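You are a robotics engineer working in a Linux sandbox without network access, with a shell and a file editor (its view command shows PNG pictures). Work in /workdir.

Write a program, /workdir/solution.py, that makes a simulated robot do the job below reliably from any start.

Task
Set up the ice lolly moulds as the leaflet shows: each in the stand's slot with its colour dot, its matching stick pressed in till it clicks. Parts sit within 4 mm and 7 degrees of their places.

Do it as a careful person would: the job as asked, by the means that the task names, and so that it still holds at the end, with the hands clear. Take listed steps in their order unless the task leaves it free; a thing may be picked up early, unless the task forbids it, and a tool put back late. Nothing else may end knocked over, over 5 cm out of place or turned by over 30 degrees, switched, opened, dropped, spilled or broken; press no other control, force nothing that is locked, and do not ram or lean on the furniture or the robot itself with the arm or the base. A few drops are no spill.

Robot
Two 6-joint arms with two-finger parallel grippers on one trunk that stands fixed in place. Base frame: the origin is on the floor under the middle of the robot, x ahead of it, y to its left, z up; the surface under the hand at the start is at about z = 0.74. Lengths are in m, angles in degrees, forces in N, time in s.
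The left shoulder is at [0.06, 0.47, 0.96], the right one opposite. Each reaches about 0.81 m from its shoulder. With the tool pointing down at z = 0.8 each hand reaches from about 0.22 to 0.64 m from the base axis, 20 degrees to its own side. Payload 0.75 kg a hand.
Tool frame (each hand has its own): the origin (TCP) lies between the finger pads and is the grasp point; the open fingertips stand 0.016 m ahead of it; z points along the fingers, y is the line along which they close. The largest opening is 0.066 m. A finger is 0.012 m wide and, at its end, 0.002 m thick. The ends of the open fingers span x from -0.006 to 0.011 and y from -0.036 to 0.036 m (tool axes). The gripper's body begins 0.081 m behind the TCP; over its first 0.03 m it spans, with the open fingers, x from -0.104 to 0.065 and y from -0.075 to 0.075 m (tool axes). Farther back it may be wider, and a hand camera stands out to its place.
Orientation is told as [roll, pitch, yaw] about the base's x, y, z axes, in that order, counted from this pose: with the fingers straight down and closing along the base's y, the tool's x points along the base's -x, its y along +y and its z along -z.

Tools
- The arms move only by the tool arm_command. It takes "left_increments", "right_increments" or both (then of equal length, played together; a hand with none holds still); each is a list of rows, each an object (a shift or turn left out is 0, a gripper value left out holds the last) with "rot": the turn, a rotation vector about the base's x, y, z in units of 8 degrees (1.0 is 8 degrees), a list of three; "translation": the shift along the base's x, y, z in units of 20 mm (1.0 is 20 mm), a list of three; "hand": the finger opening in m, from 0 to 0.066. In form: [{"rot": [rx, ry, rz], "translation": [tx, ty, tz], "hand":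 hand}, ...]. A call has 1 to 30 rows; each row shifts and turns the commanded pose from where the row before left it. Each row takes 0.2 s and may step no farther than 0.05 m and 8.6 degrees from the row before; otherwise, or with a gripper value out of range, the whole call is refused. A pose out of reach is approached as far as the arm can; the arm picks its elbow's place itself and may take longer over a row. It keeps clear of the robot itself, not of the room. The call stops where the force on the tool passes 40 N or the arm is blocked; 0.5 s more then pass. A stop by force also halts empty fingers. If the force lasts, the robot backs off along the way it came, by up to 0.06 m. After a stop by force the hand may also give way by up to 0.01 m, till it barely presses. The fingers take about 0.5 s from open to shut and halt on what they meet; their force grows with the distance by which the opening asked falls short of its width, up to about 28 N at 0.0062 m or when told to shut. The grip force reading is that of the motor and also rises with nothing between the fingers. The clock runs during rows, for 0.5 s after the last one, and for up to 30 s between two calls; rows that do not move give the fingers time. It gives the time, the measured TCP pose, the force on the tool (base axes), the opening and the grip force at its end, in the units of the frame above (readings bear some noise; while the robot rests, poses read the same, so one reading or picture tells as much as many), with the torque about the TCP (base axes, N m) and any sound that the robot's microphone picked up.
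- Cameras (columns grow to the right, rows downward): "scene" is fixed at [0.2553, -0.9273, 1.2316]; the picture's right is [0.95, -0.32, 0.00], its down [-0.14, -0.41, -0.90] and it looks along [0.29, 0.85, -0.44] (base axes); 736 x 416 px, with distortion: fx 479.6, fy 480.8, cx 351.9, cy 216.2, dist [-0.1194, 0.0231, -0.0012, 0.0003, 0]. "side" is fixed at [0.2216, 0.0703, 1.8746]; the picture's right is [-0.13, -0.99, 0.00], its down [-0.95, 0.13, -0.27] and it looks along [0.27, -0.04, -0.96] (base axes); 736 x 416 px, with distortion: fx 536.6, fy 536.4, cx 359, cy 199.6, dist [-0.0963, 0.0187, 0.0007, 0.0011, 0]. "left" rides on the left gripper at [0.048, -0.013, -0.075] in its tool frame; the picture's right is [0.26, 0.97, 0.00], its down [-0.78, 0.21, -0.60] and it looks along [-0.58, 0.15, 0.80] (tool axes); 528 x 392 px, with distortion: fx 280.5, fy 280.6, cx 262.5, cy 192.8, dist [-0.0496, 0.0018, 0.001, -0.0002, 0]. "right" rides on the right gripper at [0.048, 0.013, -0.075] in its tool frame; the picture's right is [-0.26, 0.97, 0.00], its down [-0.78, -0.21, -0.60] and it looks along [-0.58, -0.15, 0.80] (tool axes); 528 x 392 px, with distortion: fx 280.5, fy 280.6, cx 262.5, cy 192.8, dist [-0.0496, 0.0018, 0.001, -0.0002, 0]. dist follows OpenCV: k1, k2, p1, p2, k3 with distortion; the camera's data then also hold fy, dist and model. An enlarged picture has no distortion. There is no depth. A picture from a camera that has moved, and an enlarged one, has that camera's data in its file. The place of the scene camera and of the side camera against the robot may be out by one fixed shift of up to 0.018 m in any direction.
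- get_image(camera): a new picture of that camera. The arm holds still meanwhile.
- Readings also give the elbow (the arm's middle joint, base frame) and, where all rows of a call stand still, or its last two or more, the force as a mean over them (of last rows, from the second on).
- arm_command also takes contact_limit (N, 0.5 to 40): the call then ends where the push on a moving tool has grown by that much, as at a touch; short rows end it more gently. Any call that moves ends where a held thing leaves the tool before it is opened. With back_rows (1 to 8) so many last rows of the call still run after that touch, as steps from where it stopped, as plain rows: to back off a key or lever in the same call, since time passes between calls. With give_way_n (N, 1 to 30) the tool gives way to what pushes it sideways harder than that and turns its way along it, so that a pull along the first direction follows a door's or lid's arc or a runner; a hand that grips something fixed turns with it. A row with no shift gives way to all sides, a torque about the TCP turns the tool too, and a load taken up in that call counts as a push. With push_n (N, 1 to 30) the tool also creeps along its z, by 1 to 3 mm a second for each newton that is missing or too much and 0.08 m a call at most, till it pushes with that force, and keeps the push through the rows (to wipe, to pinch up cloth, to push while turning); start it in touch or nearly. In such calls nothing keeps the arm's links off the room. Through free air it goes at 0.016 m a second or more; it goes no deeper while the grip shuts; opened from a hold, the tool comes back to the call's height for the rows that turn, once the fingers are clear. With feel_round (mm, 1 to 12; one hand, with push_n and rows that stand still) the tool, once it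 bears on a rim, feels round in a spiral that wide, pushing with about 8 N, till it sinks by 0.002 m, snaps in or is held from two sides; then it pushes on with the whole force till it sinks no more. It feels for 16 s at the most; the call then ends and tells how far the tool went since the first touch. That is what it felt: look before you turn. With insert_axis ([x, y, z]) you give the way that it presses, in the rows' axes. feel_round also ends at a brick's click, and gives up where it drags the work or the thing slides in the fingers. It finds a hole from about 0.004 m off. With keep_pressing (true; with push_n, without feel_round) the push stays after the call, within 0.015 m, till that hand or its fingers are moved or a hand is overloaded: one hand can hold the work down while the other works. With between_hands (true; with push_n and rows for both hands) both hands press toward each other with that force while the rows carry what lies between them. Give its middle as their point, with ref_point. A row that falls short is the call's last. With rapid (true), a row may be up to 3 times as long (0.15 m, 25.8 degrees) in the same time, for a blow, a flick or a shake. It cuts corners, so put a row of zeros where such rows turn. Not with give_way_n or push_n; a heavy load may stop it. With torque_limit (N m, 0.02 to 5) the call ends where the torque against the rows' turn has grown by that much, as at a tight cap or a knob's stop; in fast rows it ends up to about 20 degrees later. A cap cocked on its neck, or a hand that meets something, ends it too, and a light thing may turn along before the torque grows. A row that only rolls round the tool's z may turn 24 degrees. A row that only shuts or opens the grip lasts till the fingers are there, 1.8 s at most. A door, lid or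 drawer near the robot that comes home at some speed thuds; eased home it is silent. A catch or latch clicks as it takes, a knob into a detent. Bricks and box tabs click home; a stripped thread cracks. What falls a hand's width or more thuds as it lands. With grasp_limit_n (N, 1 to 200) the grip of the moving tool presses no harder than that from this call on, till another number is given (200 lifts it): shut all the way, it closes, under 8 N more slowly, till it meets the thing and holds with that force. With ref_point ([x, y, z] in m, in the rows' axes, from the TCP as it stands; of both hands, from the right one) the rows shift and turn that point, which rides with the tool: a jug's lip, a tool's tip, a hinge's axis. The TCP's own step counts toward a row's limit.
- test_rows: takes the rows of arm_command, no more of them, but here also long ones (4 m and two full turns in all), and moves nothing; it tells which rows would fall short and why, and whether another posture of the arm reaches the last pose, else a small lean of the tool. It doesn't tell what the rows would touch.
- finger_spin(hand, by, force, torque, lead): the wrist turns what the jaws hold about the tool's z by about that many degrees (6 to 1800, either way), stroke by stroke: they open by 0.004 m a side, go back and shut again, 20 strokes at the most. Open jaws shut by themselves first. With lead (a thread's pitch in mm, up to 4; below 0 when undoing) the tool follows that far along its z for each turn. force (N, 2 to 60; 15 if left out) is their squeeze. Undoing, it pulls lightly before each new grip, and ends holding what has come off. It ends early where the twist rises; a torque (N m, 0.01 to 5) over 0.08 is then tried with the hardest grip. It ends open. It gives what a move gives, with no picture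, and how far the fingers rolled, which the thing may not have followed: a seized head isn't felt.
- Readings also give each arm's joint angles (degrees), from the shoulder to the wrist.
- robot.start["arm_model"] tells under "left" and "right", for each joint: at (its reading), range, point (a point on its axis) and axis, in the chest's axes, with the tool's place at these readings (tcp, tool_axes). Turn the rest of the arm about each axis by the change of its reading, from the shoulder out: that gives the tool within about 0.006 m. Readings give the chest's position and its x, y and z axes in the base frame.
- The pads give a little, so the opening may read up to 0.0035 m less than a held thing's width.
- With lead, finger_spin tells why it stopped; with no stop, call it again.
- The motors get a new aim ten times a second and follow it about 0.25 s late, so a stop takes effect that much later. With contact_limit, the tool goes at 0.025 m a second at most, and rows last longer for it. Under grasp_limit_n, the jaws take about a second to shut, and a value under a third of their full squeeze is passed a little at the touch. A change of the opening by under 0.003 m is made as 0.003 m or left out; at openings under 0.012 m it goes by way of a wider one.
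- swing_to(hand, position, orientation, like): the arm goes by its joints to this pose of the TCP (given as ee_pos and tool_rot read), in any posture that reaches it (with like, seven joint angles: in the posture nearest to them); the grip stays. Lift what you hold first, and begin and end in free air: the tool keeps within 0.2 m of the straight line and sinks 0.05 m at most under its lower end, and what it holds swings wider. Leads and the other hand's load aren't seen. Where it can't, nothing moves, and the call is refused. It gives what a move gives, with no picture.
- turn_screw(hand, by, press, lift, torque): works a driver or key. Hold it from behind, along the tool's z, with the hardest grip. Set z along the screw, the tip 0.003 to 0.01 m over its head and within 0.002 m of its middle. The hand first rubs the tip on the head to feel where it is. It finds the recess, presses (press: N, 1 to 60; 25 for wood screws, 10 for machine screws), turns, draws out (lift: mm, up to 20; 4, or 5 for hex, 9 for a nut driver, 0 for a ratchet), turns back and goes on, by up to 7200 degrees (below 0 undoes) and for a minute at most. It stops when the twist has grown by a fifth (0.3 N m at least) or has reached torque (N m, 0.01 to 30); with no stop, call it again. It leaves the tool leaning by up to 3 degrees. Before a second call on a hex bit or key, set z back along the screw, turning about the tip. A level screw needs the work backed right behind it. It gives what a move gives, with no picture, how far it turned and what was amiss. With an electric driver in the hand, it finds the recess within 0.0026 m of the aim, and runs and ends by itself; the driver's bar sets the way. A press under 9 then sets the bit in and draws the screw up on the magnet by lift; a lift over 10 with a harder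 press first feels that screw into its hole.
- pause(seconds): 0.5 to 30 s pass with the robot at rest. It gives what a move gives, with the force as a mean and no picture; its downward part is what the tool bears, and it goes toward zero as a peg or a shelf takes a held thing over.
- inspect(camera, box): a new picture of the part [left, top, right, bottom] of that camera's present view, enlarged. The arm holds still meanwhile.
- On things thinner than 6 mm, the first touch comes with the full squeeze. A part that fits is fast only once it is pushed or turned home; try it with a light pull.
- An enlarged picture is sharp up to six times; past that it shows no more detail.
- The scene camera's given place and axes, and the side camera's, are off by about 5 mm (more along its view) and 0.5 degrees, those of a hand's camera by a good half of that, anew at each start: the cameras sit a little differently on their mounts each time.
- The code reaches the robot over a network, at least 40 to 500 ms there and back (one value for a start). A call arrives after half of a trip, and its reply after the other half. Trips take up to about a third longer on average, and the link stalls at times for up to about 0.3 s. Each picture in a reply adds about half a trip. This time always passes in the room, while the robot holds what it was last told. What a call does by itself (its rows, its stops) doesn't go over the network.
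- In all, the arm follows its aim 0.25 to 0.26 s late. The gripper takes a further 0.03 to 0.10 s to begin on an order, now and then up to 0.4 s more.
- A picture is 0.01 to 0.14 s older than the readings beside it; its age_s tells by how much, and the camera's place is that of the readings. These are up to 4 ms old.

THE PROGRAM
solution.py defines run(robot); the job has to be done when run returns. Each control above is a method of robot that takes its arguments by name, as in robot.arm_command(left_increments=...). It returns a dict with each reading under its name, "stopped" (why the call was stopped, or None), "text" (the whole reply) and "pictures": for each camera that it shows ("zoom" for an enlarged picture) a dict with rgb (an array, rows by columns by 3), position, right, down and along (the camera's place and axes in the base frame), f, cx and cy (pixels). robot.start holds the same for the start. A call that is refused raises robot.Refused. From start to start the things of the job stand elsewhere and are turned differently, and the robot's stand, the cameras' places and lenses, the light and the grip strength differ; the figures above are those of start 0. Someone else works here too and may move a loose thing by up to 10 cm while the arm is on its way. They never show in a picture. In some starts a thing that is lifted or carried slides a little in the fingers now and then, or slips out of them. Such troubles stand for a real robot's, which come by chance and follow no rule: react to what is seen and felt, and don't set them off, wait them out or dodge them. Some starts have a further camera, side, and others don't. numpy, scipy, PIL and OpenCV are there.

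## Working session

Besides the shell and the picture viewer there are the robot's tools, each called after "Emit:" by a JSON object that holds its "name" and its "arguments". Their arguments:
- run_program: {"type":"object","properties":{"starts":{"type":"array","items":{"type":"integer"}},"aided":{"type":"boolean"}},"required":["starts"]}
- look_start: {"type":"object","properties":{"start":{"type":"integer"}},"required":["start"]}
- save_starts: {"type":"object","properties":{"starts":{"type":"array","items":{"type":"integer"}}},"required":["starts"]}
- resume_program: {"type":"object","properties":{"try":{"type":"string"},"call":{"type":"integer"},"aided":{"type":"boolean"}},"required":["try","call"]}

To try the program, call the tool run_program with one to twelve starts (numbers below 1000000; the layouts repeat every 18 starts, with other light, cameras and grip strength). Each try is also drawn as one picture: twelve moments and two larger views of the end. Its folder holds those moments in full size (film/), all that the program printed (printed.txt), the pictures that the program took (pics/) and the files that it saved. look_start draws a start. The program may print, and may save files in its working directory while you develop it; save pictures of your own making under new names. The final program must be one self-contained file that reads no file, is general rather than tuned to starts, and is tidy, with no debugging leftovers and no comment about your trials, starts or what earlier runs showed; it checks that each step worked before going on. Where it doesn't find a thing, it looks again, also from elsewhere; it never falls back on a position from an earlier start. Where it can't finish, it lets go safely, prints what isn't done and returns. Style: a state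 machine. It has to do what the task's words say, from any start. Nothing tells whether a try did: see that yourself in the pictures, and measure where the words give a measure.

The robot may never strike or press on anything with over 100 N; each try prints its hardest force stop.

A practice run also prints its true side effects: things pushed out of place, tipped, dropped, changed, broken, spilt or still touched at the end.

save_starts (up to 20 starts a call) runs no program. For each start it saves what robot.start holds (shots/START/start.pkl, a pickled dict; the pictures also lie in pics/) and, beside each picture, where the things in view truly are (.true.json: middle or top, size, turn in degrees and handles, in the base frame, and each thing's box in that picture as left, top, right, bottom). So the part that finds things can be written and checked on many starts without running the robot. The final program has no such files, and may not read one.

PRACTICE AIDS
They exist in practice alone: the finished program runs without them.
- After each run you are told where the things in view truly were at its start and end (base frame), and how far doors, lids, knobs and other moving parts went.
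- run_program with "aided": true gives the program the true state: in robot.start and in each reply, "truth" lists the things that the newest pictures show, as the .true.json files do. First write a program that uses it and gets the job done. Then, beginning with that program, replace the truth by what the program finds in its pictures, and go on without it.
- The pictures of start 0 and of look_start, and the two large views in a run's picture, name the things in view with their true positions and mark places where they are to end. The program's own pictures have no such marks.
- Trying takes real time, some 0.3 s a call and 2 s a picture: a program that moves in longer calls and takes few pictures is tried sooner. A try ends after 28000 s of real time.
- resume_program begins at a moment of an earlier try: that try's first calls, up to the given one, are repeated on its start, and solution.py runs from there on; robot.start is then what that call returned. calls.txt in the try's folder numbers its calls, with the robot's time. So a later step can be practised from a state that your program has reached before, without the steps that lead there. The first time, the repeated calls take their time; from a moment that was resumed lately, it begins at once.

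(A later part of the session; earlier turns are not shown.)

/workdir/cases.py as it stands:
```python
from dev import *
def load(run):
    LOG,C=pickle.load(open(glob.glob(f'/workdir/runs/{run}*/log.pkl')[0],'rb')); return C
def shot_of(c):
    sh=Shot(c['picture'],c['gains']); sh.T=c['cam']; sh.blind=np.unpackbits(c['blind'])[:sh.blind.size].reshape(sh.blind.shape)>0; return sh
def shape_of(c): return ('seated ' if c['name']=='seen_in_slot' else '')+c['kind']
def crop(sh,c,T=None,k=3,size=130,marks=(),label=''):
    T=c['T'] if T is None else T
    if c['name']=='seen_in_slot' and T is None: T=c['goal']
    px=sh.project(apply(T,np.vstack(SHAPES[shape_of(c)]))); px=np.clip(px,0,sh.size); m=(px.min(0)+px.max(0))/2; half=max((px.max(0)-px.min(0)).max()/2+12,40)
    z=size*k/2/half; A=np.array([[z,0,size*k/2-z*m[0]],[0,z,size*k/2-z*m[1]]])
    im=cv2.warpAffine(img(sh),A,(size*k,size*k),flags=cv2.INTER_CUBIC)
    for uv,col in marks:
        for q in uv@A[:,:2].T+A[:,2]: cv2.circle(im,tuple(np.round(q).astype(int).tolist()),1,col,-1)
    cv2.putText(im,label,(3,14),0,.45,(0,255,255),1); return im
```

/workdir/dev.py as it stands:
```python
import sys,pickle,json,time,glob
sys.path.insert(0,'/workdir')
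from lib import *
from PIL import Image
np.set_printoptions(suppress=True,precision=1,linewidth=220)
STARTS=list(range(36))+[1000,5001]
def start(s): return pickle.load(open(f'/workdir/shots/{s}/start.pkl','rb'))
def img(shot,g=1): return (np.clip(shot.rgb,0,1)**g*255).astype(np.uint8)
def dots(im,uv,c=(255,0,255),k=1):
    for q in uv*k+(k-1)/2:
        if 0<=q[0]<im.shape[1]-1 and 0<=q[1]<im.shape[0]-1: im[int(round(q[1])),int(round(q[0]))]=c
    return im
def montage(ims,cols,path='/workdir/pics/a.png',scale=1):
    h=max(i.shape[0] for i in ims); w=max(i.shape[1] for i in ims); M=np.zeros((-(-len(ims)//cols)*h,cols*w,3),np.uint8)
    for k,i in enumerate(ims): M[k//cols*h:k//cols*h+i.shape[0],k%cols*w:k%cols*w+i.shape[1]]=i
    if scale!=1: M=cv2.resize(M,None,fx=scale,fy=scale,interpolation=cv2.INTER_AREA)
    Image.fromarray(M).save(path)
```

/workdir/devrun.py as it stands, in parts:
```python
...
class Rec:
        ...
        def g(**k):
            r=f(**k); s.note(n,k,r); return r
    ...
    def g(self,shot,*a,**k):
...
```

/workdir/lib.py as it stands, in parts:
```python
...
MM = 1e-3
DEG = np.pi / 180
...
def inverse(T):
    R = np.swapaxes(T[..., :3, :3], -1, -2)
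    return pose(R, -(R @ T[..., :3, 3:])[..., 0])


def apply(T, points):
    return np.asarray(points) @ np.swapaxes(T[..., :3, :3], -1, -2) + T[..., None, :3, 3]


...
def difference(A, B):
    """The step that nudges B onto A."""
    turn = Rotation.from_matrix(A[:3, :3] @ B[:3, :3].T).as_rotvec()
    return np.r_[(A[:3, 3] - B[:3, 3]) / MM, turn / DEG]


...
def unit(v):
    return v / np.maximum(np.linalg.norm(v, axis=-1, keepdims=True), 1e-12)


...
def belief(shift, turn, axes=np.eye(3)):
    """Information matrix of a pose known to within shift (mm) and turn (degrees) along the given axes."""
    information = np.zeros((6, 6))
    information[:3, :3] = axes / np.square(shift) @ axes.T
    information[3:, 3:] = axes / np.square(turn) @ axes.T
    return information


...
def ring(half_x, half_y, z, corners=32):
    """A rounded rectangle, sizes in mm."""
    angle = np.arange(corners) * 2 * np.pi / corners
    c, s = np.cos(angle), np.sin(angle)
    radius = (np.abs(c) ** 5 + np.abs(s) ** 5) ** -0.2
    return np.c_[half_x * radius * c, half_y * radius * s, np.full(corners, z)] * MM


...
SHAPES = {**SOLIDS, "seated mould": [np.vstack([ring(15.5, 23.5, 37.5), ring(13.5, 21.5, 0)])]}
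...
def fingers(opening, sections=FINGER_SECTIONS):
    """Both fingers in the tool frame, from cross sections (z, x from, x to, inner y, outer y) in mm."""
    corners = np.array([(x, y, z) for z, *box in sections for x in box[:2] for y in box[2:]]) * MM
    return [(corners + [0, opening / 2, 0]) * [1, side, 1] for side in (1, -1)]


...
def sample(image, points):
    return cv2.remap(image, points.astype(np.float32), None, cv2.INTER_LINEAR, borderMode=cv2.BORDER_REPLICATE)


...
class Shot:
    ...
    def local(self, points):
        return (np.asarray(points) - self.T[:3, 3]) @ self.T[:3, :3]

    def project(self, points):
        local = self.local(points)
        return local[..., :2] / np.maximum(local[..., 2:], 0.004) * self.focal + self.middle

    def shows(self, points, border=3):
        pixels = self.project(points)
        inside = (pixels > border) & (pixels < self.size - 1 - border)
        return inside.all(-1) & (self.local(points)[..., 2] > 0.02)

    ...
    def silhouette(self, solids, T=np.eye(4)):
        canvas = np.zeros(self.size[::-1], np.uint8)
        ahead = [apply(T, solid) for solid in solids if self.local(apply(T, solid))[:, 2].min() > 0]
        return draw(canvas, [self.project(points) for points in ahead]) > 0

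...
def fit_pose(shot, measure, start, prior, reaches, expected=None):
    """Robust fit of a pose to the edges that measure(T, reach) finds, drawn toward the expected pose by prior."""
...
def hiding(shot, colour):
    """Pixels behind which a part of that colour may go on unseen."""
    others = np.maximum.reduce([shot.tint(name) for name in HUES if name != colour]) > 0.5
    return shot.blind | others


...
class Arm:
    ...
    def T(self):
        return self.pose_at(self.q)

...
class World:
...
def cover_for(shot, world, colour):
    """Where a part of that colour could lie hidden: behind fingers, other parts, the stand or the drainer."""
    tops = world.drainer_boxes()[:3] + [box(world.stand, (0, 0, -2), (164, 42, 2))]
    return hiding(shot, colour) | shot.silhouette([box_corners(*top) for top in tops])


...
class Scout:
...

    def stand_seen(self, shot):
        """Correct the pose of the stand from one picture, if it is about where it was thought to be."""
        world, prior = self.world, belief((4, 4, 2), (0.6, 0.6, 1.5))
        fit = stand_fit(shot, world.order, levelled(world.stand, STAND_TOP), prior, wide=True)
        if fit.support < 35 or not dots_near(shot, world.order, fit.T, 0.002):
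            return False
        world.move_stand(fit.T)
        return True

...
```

View /workdir/pics/a.png

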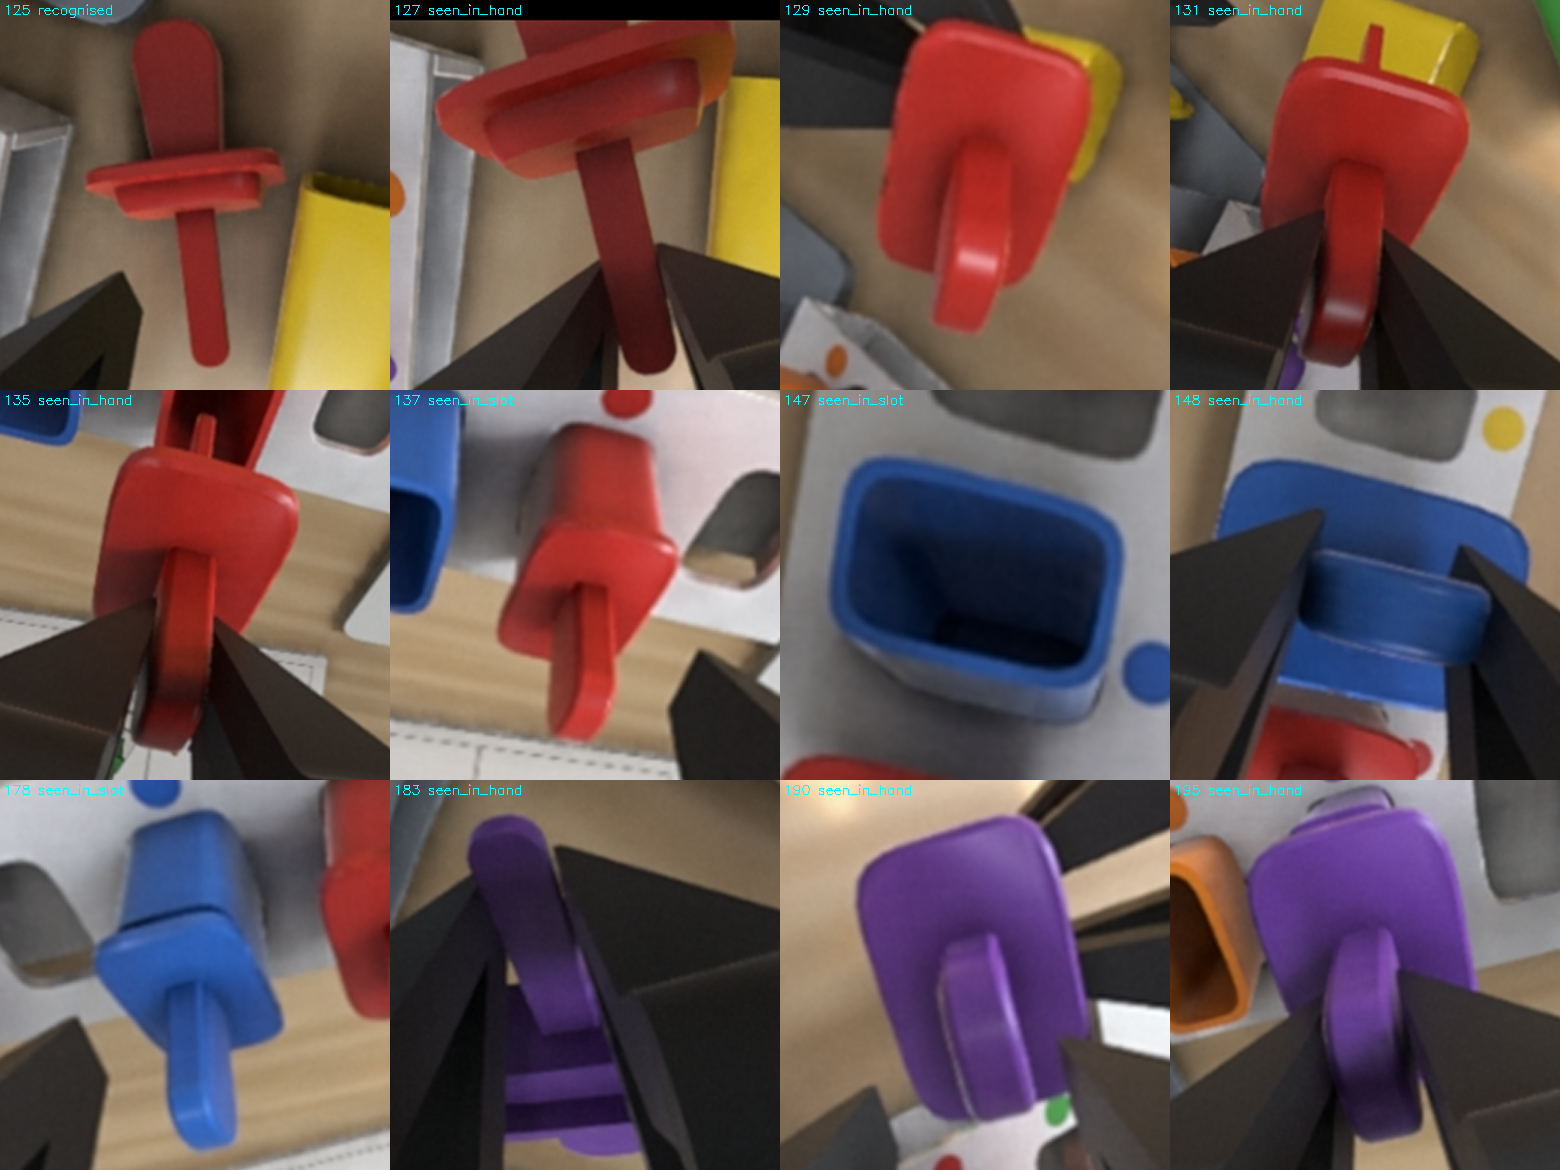

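```bash
cd /workdir && cat > close.py <<'EOF'
from cases import *
from scipy.spatial import ConvexHull
MOUTH = ring(12.7, 20.7, 37.5, 64)
FLOOR = ring(9, 17, -35, 48)
CREASES = {"mould": [ring(15.5, 23.5, 37.5, 64), ring(11.5, 19.5, -37.5, 48)],
           "stick": [ring(17.8, 25.8, 5, 48), ring(10, 18.7, -2, 32)],
           "seated stick": []}
CREASES["seated mould"] = CREASES["mould"][:1]

def faces(solid):
    return np.unique(ConvexHull(solid).equations.round(6), axis=0)
FACES = {shape: [faces(solid) for solid in solids] for shape, solids in SHAPES.items()}

def screened(eye, points, hulls, margin):
    """Which points have one of the convex hulls, grown by the margin, between them and the eye."""
    hidden = np.zeros(len(points), bool)
    for planes in hulls:
        near, far = (at @ planes[:, :3].T + planes[:, 3] - margin for at in (eye, points))
        share = near / np.where(near == far, 1e-12, near - far)
        enter = np.where(near > 0, np.where(far < 0, share, np.inf), 0).max(1)
        hidden |= enter < np.where((near <= 0) & (far > 0), share, 1).min(1)
    return hidden

def strung(shot, T, loop, spacing=3):
    """Points evenly along a closed convex loop and their outward normals in the picture."""
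    pixels = shot.project(apply(T, loop))
    sides = np.roll(pixels, -1, 0) - pixels
    normals = unit(sides[:, ::-1] * [1, -1])
    normals *= np.sign((normals * (pixels - pixels.mean(0))).sum())
    marks = np.r_[0, np.cumsum(np.linalg.norm(sides, axis=1))]
    count = int(np.clip(marks[-1] / spacing, 8, 200))
    place = np.interp(marks[-1] * np.arange(count) / count, marks, np.arange(len(marks))) % len(sides)
    side, share = place.astype(int), (place % 1)[:, None]
    return loop[side] * (1 - share) + np.roll(loop, -1, 0)[side] * share, normals[side]

def depth_in(shot, T, loop, points):
    """How many pixels deep the points show inside a convex loop."""
    rim, normals = strung(shot, T, loop, 6)
    return ((shot.project(apply(T, rim)) * normals).sum(1) - shot.project(apply(T, points)) @ normals.T).min(1)

def lines_of(shot, shape, T):
    """Visible edge points of a shape, their normals in the picture and their sort: 0 outline, 1 crease, 2 into the hollow."""
    eye = apply(inverse(T), shot.T[None, :3, 3])[0]
    rims = [solid[cv2.convexHull(shot.project(apply(T, solid)).astype(np.float32), returnPoints=False)[:, 0]] for solid in SHAPES[shape]]
    found = []
    for k, loop in enumerate(rims + CREASES[shape]):
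        points, normals = strung(shot, T, loop)
        depths = np.array([depth_in(shot, T, rim, points) for rim in rims])
        inner = depths.max(0) > 1.5
        keep = ~screened(eye, points, FACES[shape], -0.0003)
        if k >= len(rims):
            keep &= np.abs(depths).min(0) > 2.5
        found.append((points[keep], normals[keep], inner[keep] * 1))
    if "mould" in shape and eye[2] > MOUTH[0, 2] + 0.02:
        for loop in (MOUTH, FLOOR):
            points, normals = strung(shot, T, loop)
            keep = (depth_in(shot, T, MOUTH, points) > 2.5) | (loop is MOUTH)
            found.append((points[keep], normals[keep], np.full(keep.sum(), 2 if loop is MOUTH else 1)))
    return [np.concatenate(column) for column in zip(*found)]

def close_fit(shot, shape, colour, start, prior, reaches, cover, screens=(), expected=None, debug=None):
    tint = shot.tint(colour)
    cover = (cover & (tint < 0.5)).astype(np.float32)
    if not hasattr(shot,'soft'): shot.soft = cv2.GaussianBlur(np.sqrt(shot.rgb + 0.02), (0, 0), 0.6)
    def measure(T, reach, full=False):
        points, normals, sort = lines_of(shot, shape, T)
        world = apply(T, points)
        keep = shot.shows(world, 4) & ~screened(shot.T[:3, 3], world, screens, 0.0005)
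        if not keep.any(): return (np.zeros((0, 8)),)*2 if full else np.zeros((0, 8))
        points, normals, sort, pixels = points[keep], normals[keep], sort[keep], shot.project(world[keep])
        steps = np.arange(-reach - 2.5, reach + 2.6, 0.5)
        across = pixels[:, None] + steps[:, None] * normals[:, None]
        along = 1.2 * normals[:, None, ::-1] * [1, -1]
        one, two = sample(shot.soft, across + along), sample(shot.soft, across - along)
        rise = (one + two)[:, 6:-2] - (one + two)[:, 2:-6]
        slope = np.linalg.norm(rise, axis=-1) / 4
        skew = np.linalg.norm(one - two, axis=-1)[:, 4:-4] / 2.4
        tints = sample(tint, across)
        inside, outside = tints[:, :-10], tints[:, 10:]
        likely = np.select([sort[:, None] == 0, sort[:, None] == 1], [(0.35 + 0.65 * inside) * (1 - 0.9 * outside), np.maximum(inside, outside)*.6], (rise.sum(-1)[:, 1:-1] > 0) * (0.35 + 0.65 * np.maximum(inside, outside)))
        left, middle, right = slope[:, :-2], slope[:, 1:-1], slope[:, 2:]
        peak = (middle >= left) & (middle > right) & (middle > FAINT) & (skew[:, 1:-1] < 0.7 * middle)
        offsets = steps[5:-5]
        merit = peak * likely * middle / (middle + 0.03) * np.exp(-0.5 * (offsets / reach) ** 2)
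        best = np.arange(len(points)), merit.argmax(1)
        offset = offsets[best[1]] + 0.25 * (right - left)[best] / np.maximum((2 * middle - left - right)[best], 1e-9)
        good = merit[best] > 0.03
        found = pixels + np.where(good, offset, 0)[:, None] * normals
        covered = sample(cover, found[:, None] + np.array([[-2.5], [2.5]]) * normals[:, None]) > 0.5
        hidden = np.where(sort == 0, covered[:, 0] & (inside.max(1) < .5), covered.any(1))
        edges = np.c_[points, found, normals, covered[:, 1] & (sort == 0) & ONESIDED]
        if full:
            match = good & (np.abs(offset) < 1.2)
            leak = (sort == 0) & (outside[:, outside.shape[1] // 2:].min(1) > 0.5)
            return pixels, sort, match, hidden, leak
        return edges[good & ~hidden]
    fit = fit_pose(shot, measure, start, prior, reaches, expected)
    r = measure(fit.T, 2, True)
    if len(r) == 2: return fit
    pixels, sort, match, hidden, leak = r
    weight = np.where(sort == 1, .5, 1) * ~hidden
    fit.area = weight.sum(); fit.score = (weight @ match - leak.sum()) / max(fit.area, 10)
    mask = shot.silhouette(SHAPES[shape], fit.T) & (cover < .5)
    fit.fill = tint[mask].mean() if mask.any() else 0
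    fit.dbg = r
    return fit
FAINT=0.006; ONESIDED=False
def screens_of(c):
    return [faces(apply(c['tool'], f)) for f in fingers(c['opening'])]
def marks(f):
    p,sort,match,hidden,leak=f.dbg
    return [(p[match&~hidden],(0,255,0)),(p[~match&~hidden],(255,0,0)),(p[hidden],(0,0,255)),(p[leak],(255,255,0))]
def cover_of(sh,c):
    cov=hiding(sh,c['colour'])
    if c['name'] in ('recognised','still_there'):
        w=World(); w.stand,w.drainer=c['stand'],c['drainer']; cov=cover_for(sh,w,c['colour'])
    return cov
def vs_truth(T,c):
    t=c['truth']
    if not t: return ''
    return f"d{(T[:3,3]-t['centre'])*1e3} tilt {np.arccos(T[2,2])/DEG:.0f}/{t['tilt']:.0f}"
EOF
cat > t20.py <<'EOF'
from close import *
C=load('021b'); ims=[]
for i in map(int,sys.argv[1:]):
    c=C[i]; sh=shot_of(c); T=c['goal'] if c['name']=='seen_in_slot' else c['T']; t=time.time()
    prior=belief((4,4,4),(5,5,5)); sc=screens_of(c)
    fs=[close_fit(sh,shape_of(c),c['colour'],T,prior,r,cover_of(sh,c),sc) for r in ((4,3,2,2),(16,12,8,6,4,3,2,2))]
    f=max(fs,key=lambda f:f.gain)
    print(i,[f'{g.score:.2f}' for g in fs],f'n{f.area:.0f} fill{f.fill:.2f}',difference(f.T,T),vs_truth(f.T,c),f'{time.time()-t:.2f}s')
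    ims.append(crop(sh,c,T=f.T,marks=marks(f),label=f"{i} {f.score:.2f}"))
montage(ims,4)
EOF
python t20.py 0 2 3 74 90 102 110 35 36 50 147 134
```

```text
0 ['0.92', '0.92'] n162 fill0.99 [ 1.  -0.5 -0.7 -0.2 -0.7 -0.7] d[ 0.1  3.1 -2.3] tilt 86/87 0.06s
2 ['0.92', '0.92'] n199 fill0.87 [ 2.7  0.  -0.2  0.4 -1.2  0.2] d[-3.5  3.3  0.7] tilt 87/86 0.06s
3 ['0.88', '0.87'] n210 fill0.56 [-0.2  0.1  0.1  0.3  0.2  0.4] d[-3.8 -0.   0.7] tilt 87/86 0.06s
74 ['0.34', '0.98'] n206 fill0.80 [-3.9  0.9  2.4 -0.8  0.3 -0.5] d[-3.8  1.5 -0.5] tilt 1/0 0.07s
90 ['0.71', '0.95'] n222 fill0.85 [-0.9  0.5  7.1  1.5  0.5  1.8] d[-3.7  1.4 -0.6] tilt 1/0 0.07s
102 ['0.38', '0.80'] n179 fill0.58 [2.  0.8 1.  0.8 1.  0.8] d[-1.4 -0.5  0.1] tilt 88/87 0.07s
110 ['0.54', '0.86'] n304 fill0.80 [ 1.4  1.4 -2.6 -1.9 -0.3 -0.8] d[ 0.4 -0.6 -0.5] tilt 2/2 0.08s
35 ['0.97', '0.97'] n212 fill0.96 [-0.1 -0.3 -0.1 -0.8 -0.3  0.3] d[-3.3  1.  -0.3] tilt 1/0 0.07s
36 ['0.91', '0.91'] n266 fill0.97 [-0.  -0.   0.2 -0.6 -0.3 -0.2] d[-3.3  1.5 -0.3] tilt 1/1 0.07s
50 ['0.98', '0.98'] n279 fill0.95 [ 0.2 -1.2 -0.5 -1.8 -0.5  0.1] d[-2.5  1.  -0.5] tilt 2/4 0.08s
147 ['0.97', '0.97'] n142 fill0.87 [-0.4  0.9 -0.2  1.4  0.3  1.3] d[-2.6  1.1 -0.6] tilt 1/0 0.06s
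134 ['0.91', '0.90'] n148 fill0.93 [-1.9  1.3  1.1  0.2  1.9 -0.6] d[-3.7  1.   1.1] tilt 2/0 0.06s
```

View /workdir/pics/a.png

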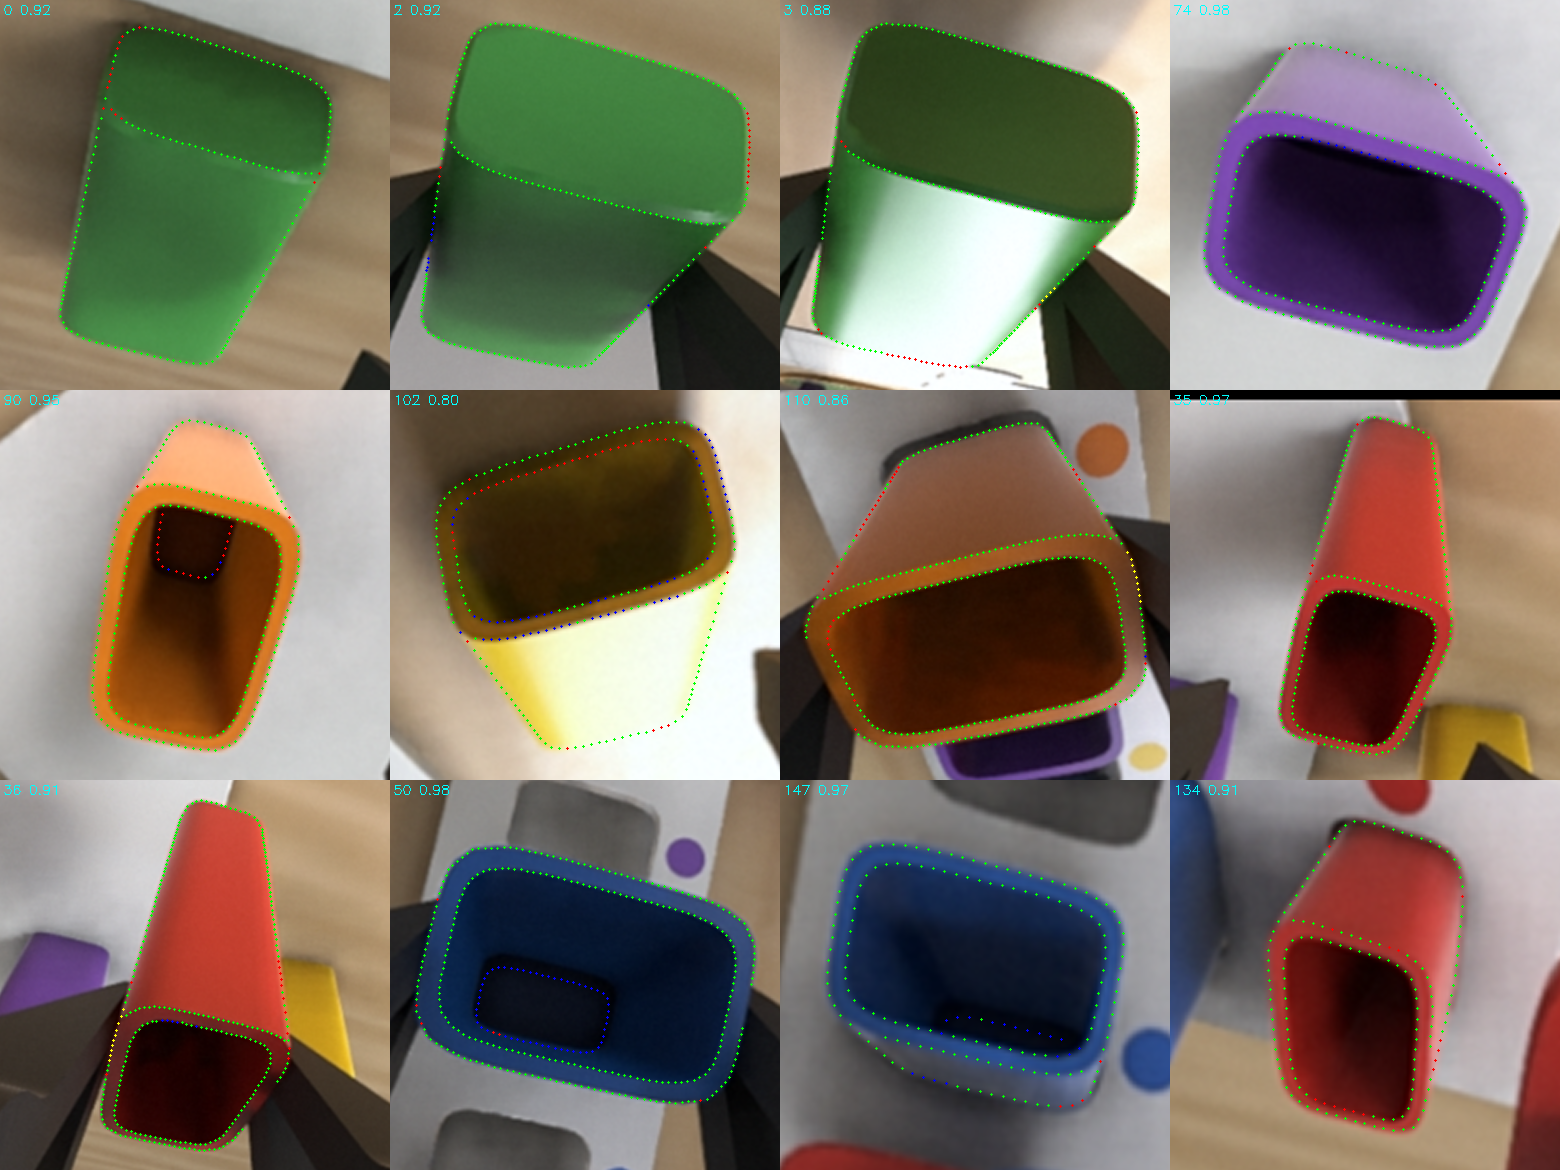

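```bash
cd /workdir && python - <<'EOF'
import re
s=open('close.py').read()
s=s.replace("FLOOR = ring(9, 17, -35, 48)","FLOOR = ring(10, 18, -34.5, 48)")
s=s.replace("np.full(keep.sum(), 2 if loop is MOUTH else 1)","np.full(keep.sum(), 2)")
s=s.replace("hidden = np.where(sort == 0, covered[:, 0] & (inside.max(1) < .5), covered.any(1))","hidden = np.where(sort == 0, covered[:, 0] & (inside.max(1) < .5), covered.any(1) & (sort == 1))")
s=s.replace("            return pixels, sort, match, hidden, leak\n","            close_fit.last=(points,sort,good&~hidden,offset*shot.local(world[keep])[:,2]/shot.focal[0]*1e3)\n            return pixels, sort, match, hidden, leak\n")
open('close.py','w').write(s)
EOF
cat > t21.py <<'EOF'
from close import *
import close
C=load('021b'); R={'mould':[],'stick':[]}; sc_=[]
for i,c in enumerate(C):
    if c['name'] in('stand_seen','seen_in_slot') or c['picture'] is None: continue
    sh=shot_of(c); T=c['T']; prior=belief((4,4,4),(5,5,5)); sc=screens_of(c)
    fs=[close_fit(sh,shape_of(c),c['colour'],T,prior,r,cover_of(sh,c),sc) for r in ((4,3,2,2),(16,12,8,6,4,3,2,2))]
    f=max(fs,key=lambda f:f.gain); sc_.append((i,c['kind'][0],round(f.score,2)))
    if f.score>.75:
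        close_fit(sh,shape_of(c),c['colour'],f.T,prior,(2,),cover_of(sh,c),sc); p,s,g,o=close_fit.last; R[c['kind']].append(np.c_[p*1e3,s,o][g])
print([x for x in sc_ if x[2]<.8]); print(np.percentile([x[2] for x in sc_ if x[1]=='m'],[10,50,90])*100,np.percentile([x[2] for x in sc_ if x[1]=='s'],[10,50,90])*100)
def rep(name,A,a,b):
    ang=np.degrees(np.arctan2(np.abs(A[:,1])/b,np.abs(A[:,0])/a)); print(name,[f'{np.median(A[m,4]):.2f}({m.sum()})' if m.any() else '-' for lo,hi in ((0,20),(20,38),(38,52),(52,70),(70,91)) for m in [(ang>=lo)&(ang<hi)]])
M=np.vstack(R['mould']); S=np.vstack(R['stick'])
for s in (0,1):
    rep(f'top{s}',M[(M[:,2]>37)&(M[:,3]==s)],15.5,23.5); rep(f'bottom{s}',M[(M[:,2]<-37)&(M[:,3]==s)],11.5,19.5)
rep('side',M[(abs(M[:,2])<30)&(M[:,3]==0)],13.5,21.5); rep('mouth',M[(M[:,2]>37)&(M[:,3]==2)],12.7,20.7); rep('floor',M[(M[:,2]<0)&(M[:,3]==2)],10,18)
for s in (0,1):
    m=S[:,3]==s; wide=(abs(S[:,0])>15)|(abs(S[:,1])>22)
    rep(f'fl8 {s}',S[m&wide&(S[:,2]>7.9)],17.8,25.8); rep(f'fl5 {s}',S[m&wide&(S[:,2]<5.1)],17.8,25.8); rep(f'plug {s}',S[m&(abs(S[:,2]+2)<.1)&(abs(S[:,0])+abs(S[:,1])>9)],10,18.7)
    print('handle',s,[f'{np.median(S[k,4]):.2f}({k.sum()})' for lo in range(8,48,8) for k in [m&~wide&(S[:,2]>=lo)&(S[:,2]<lo+8)] if k.any()])
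    print('blade',s,[f'{np.median(S[k,4]):.2f}({k.sum()})' for lo in range(-48,-3,9) for k in [m&(S[:,2]>=lo)&(S[:,2]<lo+9)] if k.any()])
EOF
python t21.py; python t20.py 125 127 129 131 135 137 148 178 183 190 195 90
```

```text
[(66, 'm', np.float64(0.35)), (67, 'm', np.float64(0.16)), (68, 'm', np.float64(0.13)), (71, 'm', np.float64(0.72)), (83, 'm', np.float64(0.22)), (101, 'm', np.float64(0.55)), (125, 's', np.float64(0.78)), (127, 's', np.float64(0.71)), (131, 's', np.float64(0.78)), (133, 's', np.float64(0.77)), (135, 's', np.float64(0.6)), (140, 's', np.float64(0.77)), (156, 's', np.float64(0.78)), (157, 's', np.float64(0.77)), (166, 's', np.float64(0.78)), (167, 's', np.float64(0.71)), (168, 's', np.float64(0.66)), (169, 's', np.float64(0.7)), (170, 's', np.float64(0.74)), (171, 's', np.float64(0.72)), (172, 's', np.float64(0.75)), (174, 's', np.float64(0.69)), (176, 's', np.float64(0.68)), (184, 's', np.float64(0.77)), (185, 's', np.float64(0.75)), (186, 's', np.float64(0.72)), (187, 's', np.float64(0.52)), (188, 's', np.float64(0.57)), (189, 's', np.float64(0.77)), (191, 's', np.float64(0.76)), (195, 's', np.float64(0.71)), (196, 's', np.float64(0.66)), (198, 's', np.float64(0.79))]
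[83.4 93.  99. ] [68.4 80.  88.6]
top0 ['-0.02(1559)', '-0.01(1656)', '0.07(1120)', '0.05(1112)', '0.05(882)']
bottom0 ['0.01(393)', '0.01(391)', '0.07(255)', '0.01(172)', '-0.02(140)']
top1 ['0.03(612)', '0.02(575)', '-0.01(185)', '0.01(180)', '0.03(202)']
bottom1 ['-0.01(78)', '0.01(78)', '0.01(33)', '-', '-']
side ['-', '0.01(338)', '0.04(868)', '0.01(2551)', '-0.14(27)']
mouth ['-0.04(1664)', '-0.04(1764)', '-0.06(1192)', '-0.03(1134)', '-0.01(1057)']
floor ['0.29(241)', '0.28(283)', '0.30(170)', '0.30(188)', '0.32(168)']
fl8 0 ['-0.01(558)', '0.03(507)', '0.17(226)', '-0.01(132)', '-0.09(67)']
fl5 0 ['0.09(23)', '0.02(85)', '0.11(150)', '0.01(207)', '-0.05(180)']
plug 0 ['0.02(9)', '0.04(75)', '0.02(39)', '-0.19(17)', '-0.22(7)']
handle 0 ['0.43(4)', '-0.76(23)', '-0.12(66)', '0.14(129)', '-0.01(383)']
blade 0 ['-0.02(311)', '-0.02(128)', '0.05(104)', '0.02(127)', '0.01(63)']
fl8 1 ['0.13(109)', '0.21(6)', '-', '-', '-']
fl5 1 ['-0.05(159)', '-0.08(72)', '-0.08(21)', '-0.19(1)', '-0.17(2)']
plug 1 ['0.02(110)', '0.08(67)', '0.04(36)', '-0.30(12)', '-0.33(14)']
handle 1 ['0.12(356)', '-0.16(56)', '-0.02(51)', '0.00(58)', '0.00(232)']
blade 1 ['-0.00(15)', '0.04(72)']
125 ['0.22', '0.78'] n222 fill0.96 [ 3.4  0.8 -1.2  0.5 -0.1 -8. ] d[ 1.9  0.2 -1.9] tilt 110/109 0.11s
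127 ['0.56', '0.71'] n218 fill0.96 [-0.3  1.8 -0.5 -1.3 -1.4  0. ] d[ 1.4 -0.1 -1. ] tilt 109/108 0.12s
129 ['0.46', '0.83'] n118 fill0.99 [-3.2 -0.7 -0.2 -0.9  0.1  1.9] d[-2.5 -1.8  0.4] tilt 64/64 0.10s
131 ['0.78', '0.76'] n150 fill0.97 [ 1.  -0.8 -1.  -1.1  0.6 -1.8] d[-2.  -2.   0.3] tilt 65/64 0.11s
135 ['0.59', '0.60'] n153 fill0.95 [ 0.2  0.  -0.7  0.2  0.4 -0.3] d[-2.1  1.4 -0.6] tilt 1/1 0.11s
137 ['0.77', '0.77'] n112 fill0.91 [-0.5  0.1  0.7 -1.2  3.7  2.1] d[-1.9 -0.2 -0.5] tilt 5/0 0.06s
148 ['0.88', '0.89'] n95 fill0.96 [-0.1  0.3  1.1  1.5 -0.5 -0.1] d[-2.2 -0.2  1.1] tilt 2/3 0.10s
178 ['0.67', '0.82'] n125 fill0.87 [-0.5 -2.1  1.1 -0.6  7.1  1.2] d[ 2.5 -1.5 -3.4] tilt 7/9 0.06s
183 ['0.57', '0.82'] n91 fill0.97 [ 0.7  1.1  1.8  5.   1.9 -0.3] d[1.2 0.5 0.3] tilt 109/108 0.11s
190 ['0.75', '0.82'] n130 fill0.95 [ 0.8  0.2 -0.6 -0.9 -3.5 -1.9] d[-0.3 -1.7  2.6] tilt 37/36 0.10s
195 ['0.72', '0.71'] n124 fill0.97 [-0.3 -0.4 -2.8 -1.   3.9 -1.3] d[-0.2  0.1 -0.5] tilt 5/4 0.10s
90 ['0.74', '0.99'] n234 fill0.85 [-0.9  0.3  7.1  1.2  0.7  1.8] d[-3.8  1.2 -0.6] tilt 1/0 0.06s
```

View /workdir/pics/a.png

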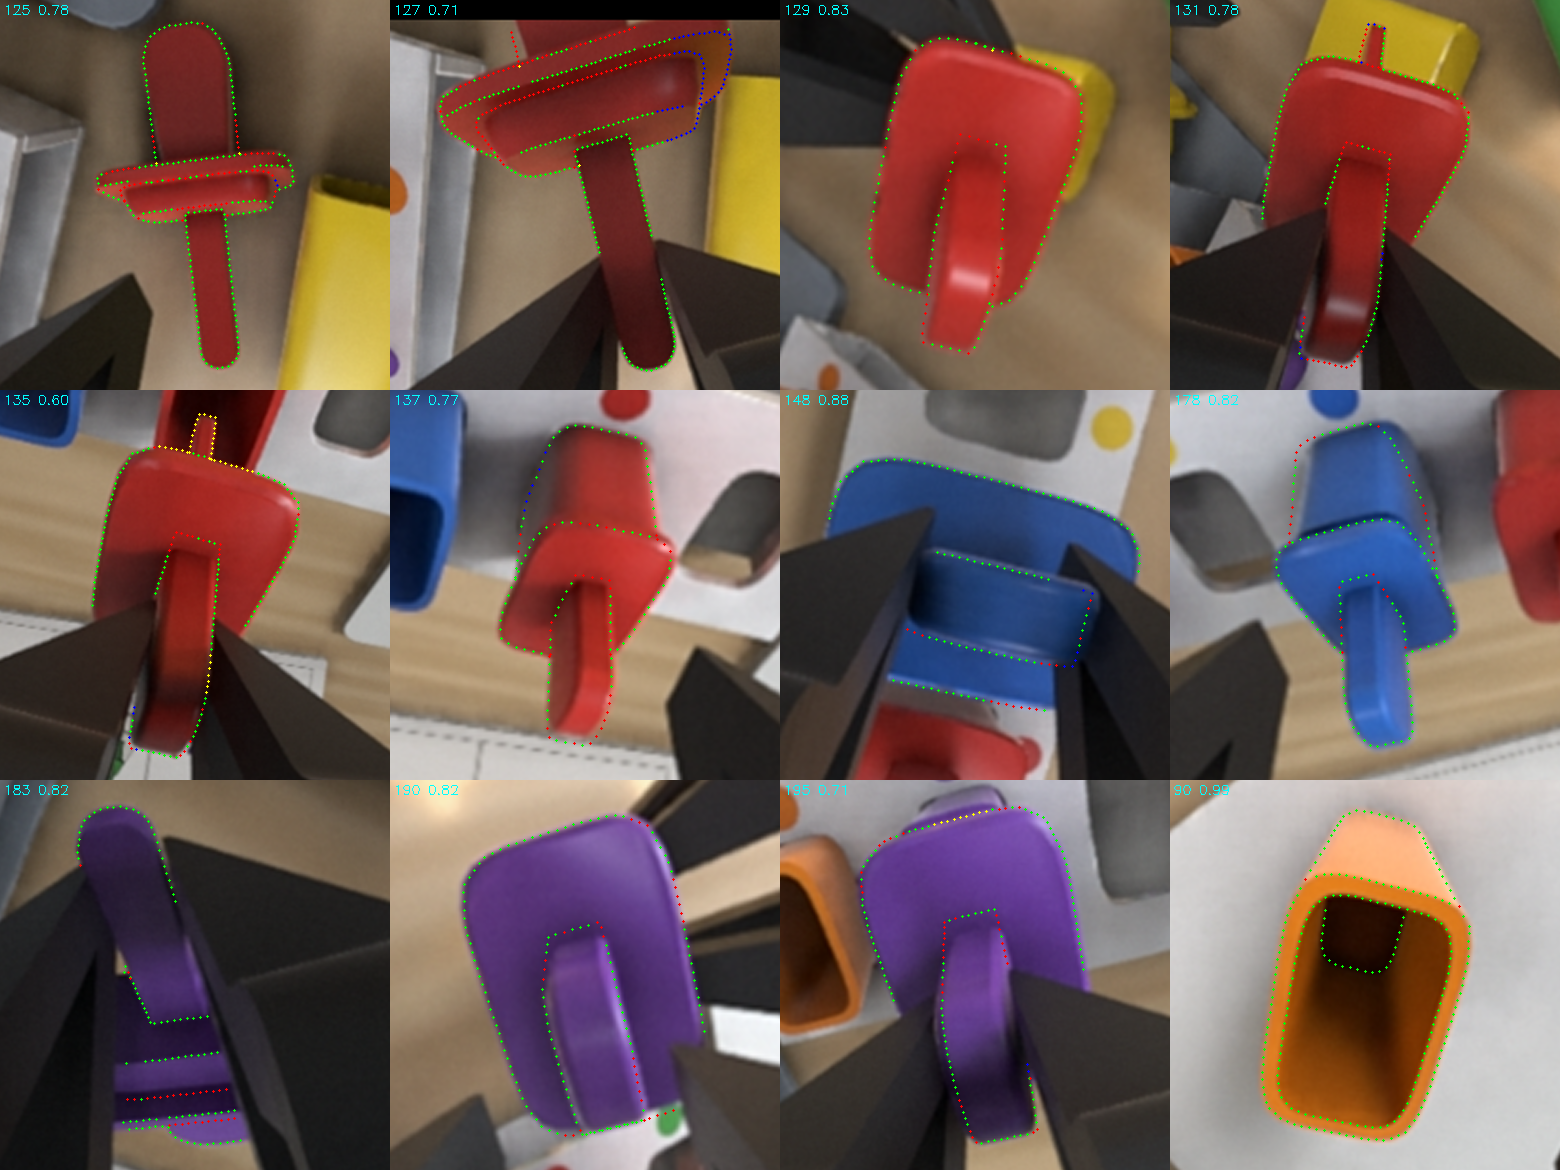

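```bash
cd /workdir && python - <<'EOF'
from close import *
C=load('021b'); ims=[]
for i in (139,140,156,167,168,186):
    c=C[i]; sh=shot_of(c); prior=belief((4,4,4),(5,5,5)); sc=screens_of(c)
    f=max([close_fit(sh,shape_of(c),c['colour'],c['T'],prior,r,cover_of(sh,c),sc) for r in ((4,3,2,2),(16,12,8,6,4,3,2,2))],key=lambda f:f.gain)
    ims.append(crop(sh,c,T=f.T,k=4,marks=marks(f),label=f"{i} {f.score:.2f}"))
montage(ims,3)
EOF
```

```text
(no output)
```

View /workdir/pics/a.png

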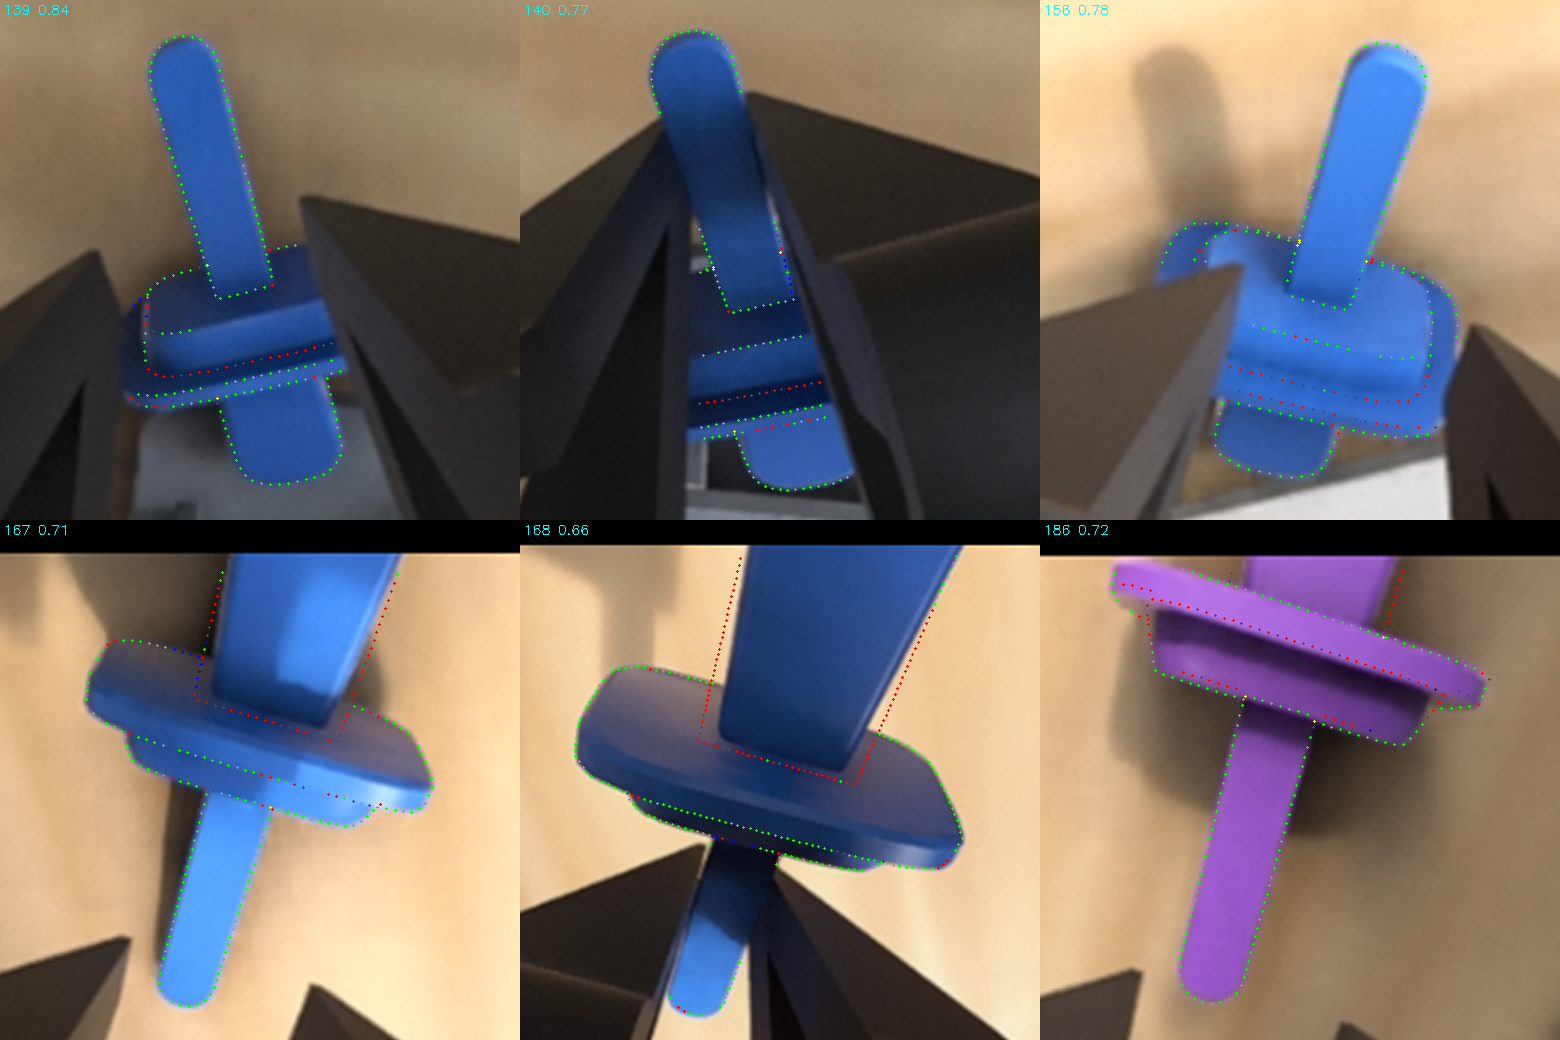

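```bash
cd /workdir && sed -i 's/FLOOR = ring(10, 18, -34.5, 48)/FLOOR = ring(10.3, 18.3, -34.5, 48)/' close.py && cat > t22.py <<'EOF'
from close import *
import close, lib
C=load('021b')
def tab2(half_x, root, end, radius, bevel):
    """root, end: (half width, z)"""
    angle, way = np.linspace(0, np.pi / 2, 5), np.sign(end[1] - root[1])
    return np.vstack([np.c_[np.full(6, sx * (half_x - inset[0])), sy * np.r_[root[0] - inset[1], end[0] - radius + (radius - inset[1]) * np.cos(angle)],
              np.r_[root[1], end[1] - way * (radius - (radius - inset[1]) * np.sin(angle))]] for inset in ((0, bevel), (bevel, 0)) for sx in (1, -1) for sy in (1, -1)]) * MM
P=dict(fa=17.8,fb=25.8,fz0=5,fz1=8,fbev=.6,pa=12.2,pb=20.2,qa=11,qb=19,qz=-1,ra=10,rb=18,rz=-2,hx=4.5,hr=9,hw=11,hz=47,hrad=8,hbev=.7,bx=2,bw=5.25,bz=-47,brad=5)
def setp(P):
    g=type('g',(),P)
    sol=[np.vstack([ring(g.fa,g.fb,g.fz0),ring(g.fa,g.fb,g.fz1-g.fbev),ring(g.fa-g.fbev,g.fb-g.fbev,g.fz1)]),
         np.vstack([ring(g.pa,g.pb,g.fz0),ring(g.qa,g.qb,g.qz),ring(g.ra,g.rb,g.rz)]),
         tab2(g.hx,(g.hr,g.fz1),(g.hw,g.hz),g.hrad,g.hbev),tab2(g.bx,(g.bw,g.rz),(g.bw,g.bz),g.brad,.01)]
    SHAPES['stick']=sol; close.FACES['stick']=[faces(s) for s in sol]; CREASES['stick']=[ring(g.fa,g.fb,g.fz0,48)]
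if __name__=='__main__':
    setp(P); D=[]; prior=belief((4,4,4),(5,5,5))
    for i,c in enumerate(C):
        if c['name'] in('stand_seen','seen_in_slot') or c['picture'] is None or c['kind']!='stick': continue
        sh=shot_of(c); sc=screens_of(c); cov=cover_of(sh,c)
        f=max([close_fit(sh,'stick',c['colour'],c['T'],prior,r,cov,sc) for r in ((4,3,2,2),(16,12,8,6,4,3,2,2))],key=lambda f:f.gain)
        if f.score>.65 and len(D)<36: D.append([sh,c['colour'],f.T,cov,sc])
    def val(keep=False):
        tot=n=0
        for d in D:
            f=close_fit(d[0],'stick',d[1],d[2],prior,(2,),d[3],d[4]); p,s,g,o=close_fit.last
            w=np.where(s==0,1,.5)*~f.dbg[3]; tot+=(w*g*np.exp(-(o/.35)**2/2)).sum(); n+=w.sum()
            if keep: d[2]=f.T
        return tot/n
    best=val(True); print(len(D),best)
    for step in (.5,.3,.2):
        for k in P:
            for sg in (1,-1):
                moved=False
                while True:
                    Q=dict(P); Q[k]+=sg*step
                    if Q[k]<=.05 and 'bev' in k or Q['brad']>Q['bw']: break
                    setp(Q); v=val()
                    if v>best+.001: best,P,moved=v,Q,True
                    else: break
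                if moved: break
        setp(P); best=val(True); print(round(best,3),{k:round(v,1) for k,v in P.items()},flush=True)
EOF
time python t22.py
```

```text
36 0.760921085638544
0.804 {'fa': 17.8, 'fb': 25.8, 'fz0': 5, 'fz1': 9.0, 'fbev': 1.1, 'pa': 11.7, 'pb': 20.2, 'qa': 11, 'qb': 19, 'qz': -1, 'ra': 10, 'rb': 18, 'rz': -2, 'hx': 5.0, 'hr': 9, 'hw': 11.5, 'hz': 46.5, 'hrad': 8.5, 'hbev': 1.2, 'bx': 1.5, 'bw': 5.2, 'bz': -47, 'brad': 5}
0.814 {'fa': 17.8, 'fb': 25.8, 'fz0': 5, 'fz1': 9.0, 'fbev': 1.1, 'pa': 12.0, 'pb': 20.2, 'qa': 10.7, 'qb': 19, 'qz': -1, 'ra': 10, 'rb': 18, 'rz': -2, 'hx': 5.0, 'hr': 8.7, 'hw': 11.5, 'hz': 46.5, 'hrad': 8.8, 'hbev': 1.2, 'bx': 1.5, 'bw': 5.2, 'bz': -46.7, 'brad': 5}
0.815 {'fa': 17.8, 'fb': 25.8, 'fz0': 5, 'fz1': 9.0, 'fbev': 1.1, 'pa': 12.0, 'pb': 20.2, 'qa': 10.7, 'qb': 19, 'qz': -1, 'ra': 10, 'rb': 18, 'rz': -2, 'hx': 5.0, 'hr': 8.7, 'hw': 11.5, 'hz': 46.5, 'hrad': 8.8, 'hbev': 1.2, 'bx': 1.5, 'bw': 5.2, 'bz': -46.7, 'brad': 5}
real	1m4.456s
user	1m4.272s
sys	0m0.491s
```

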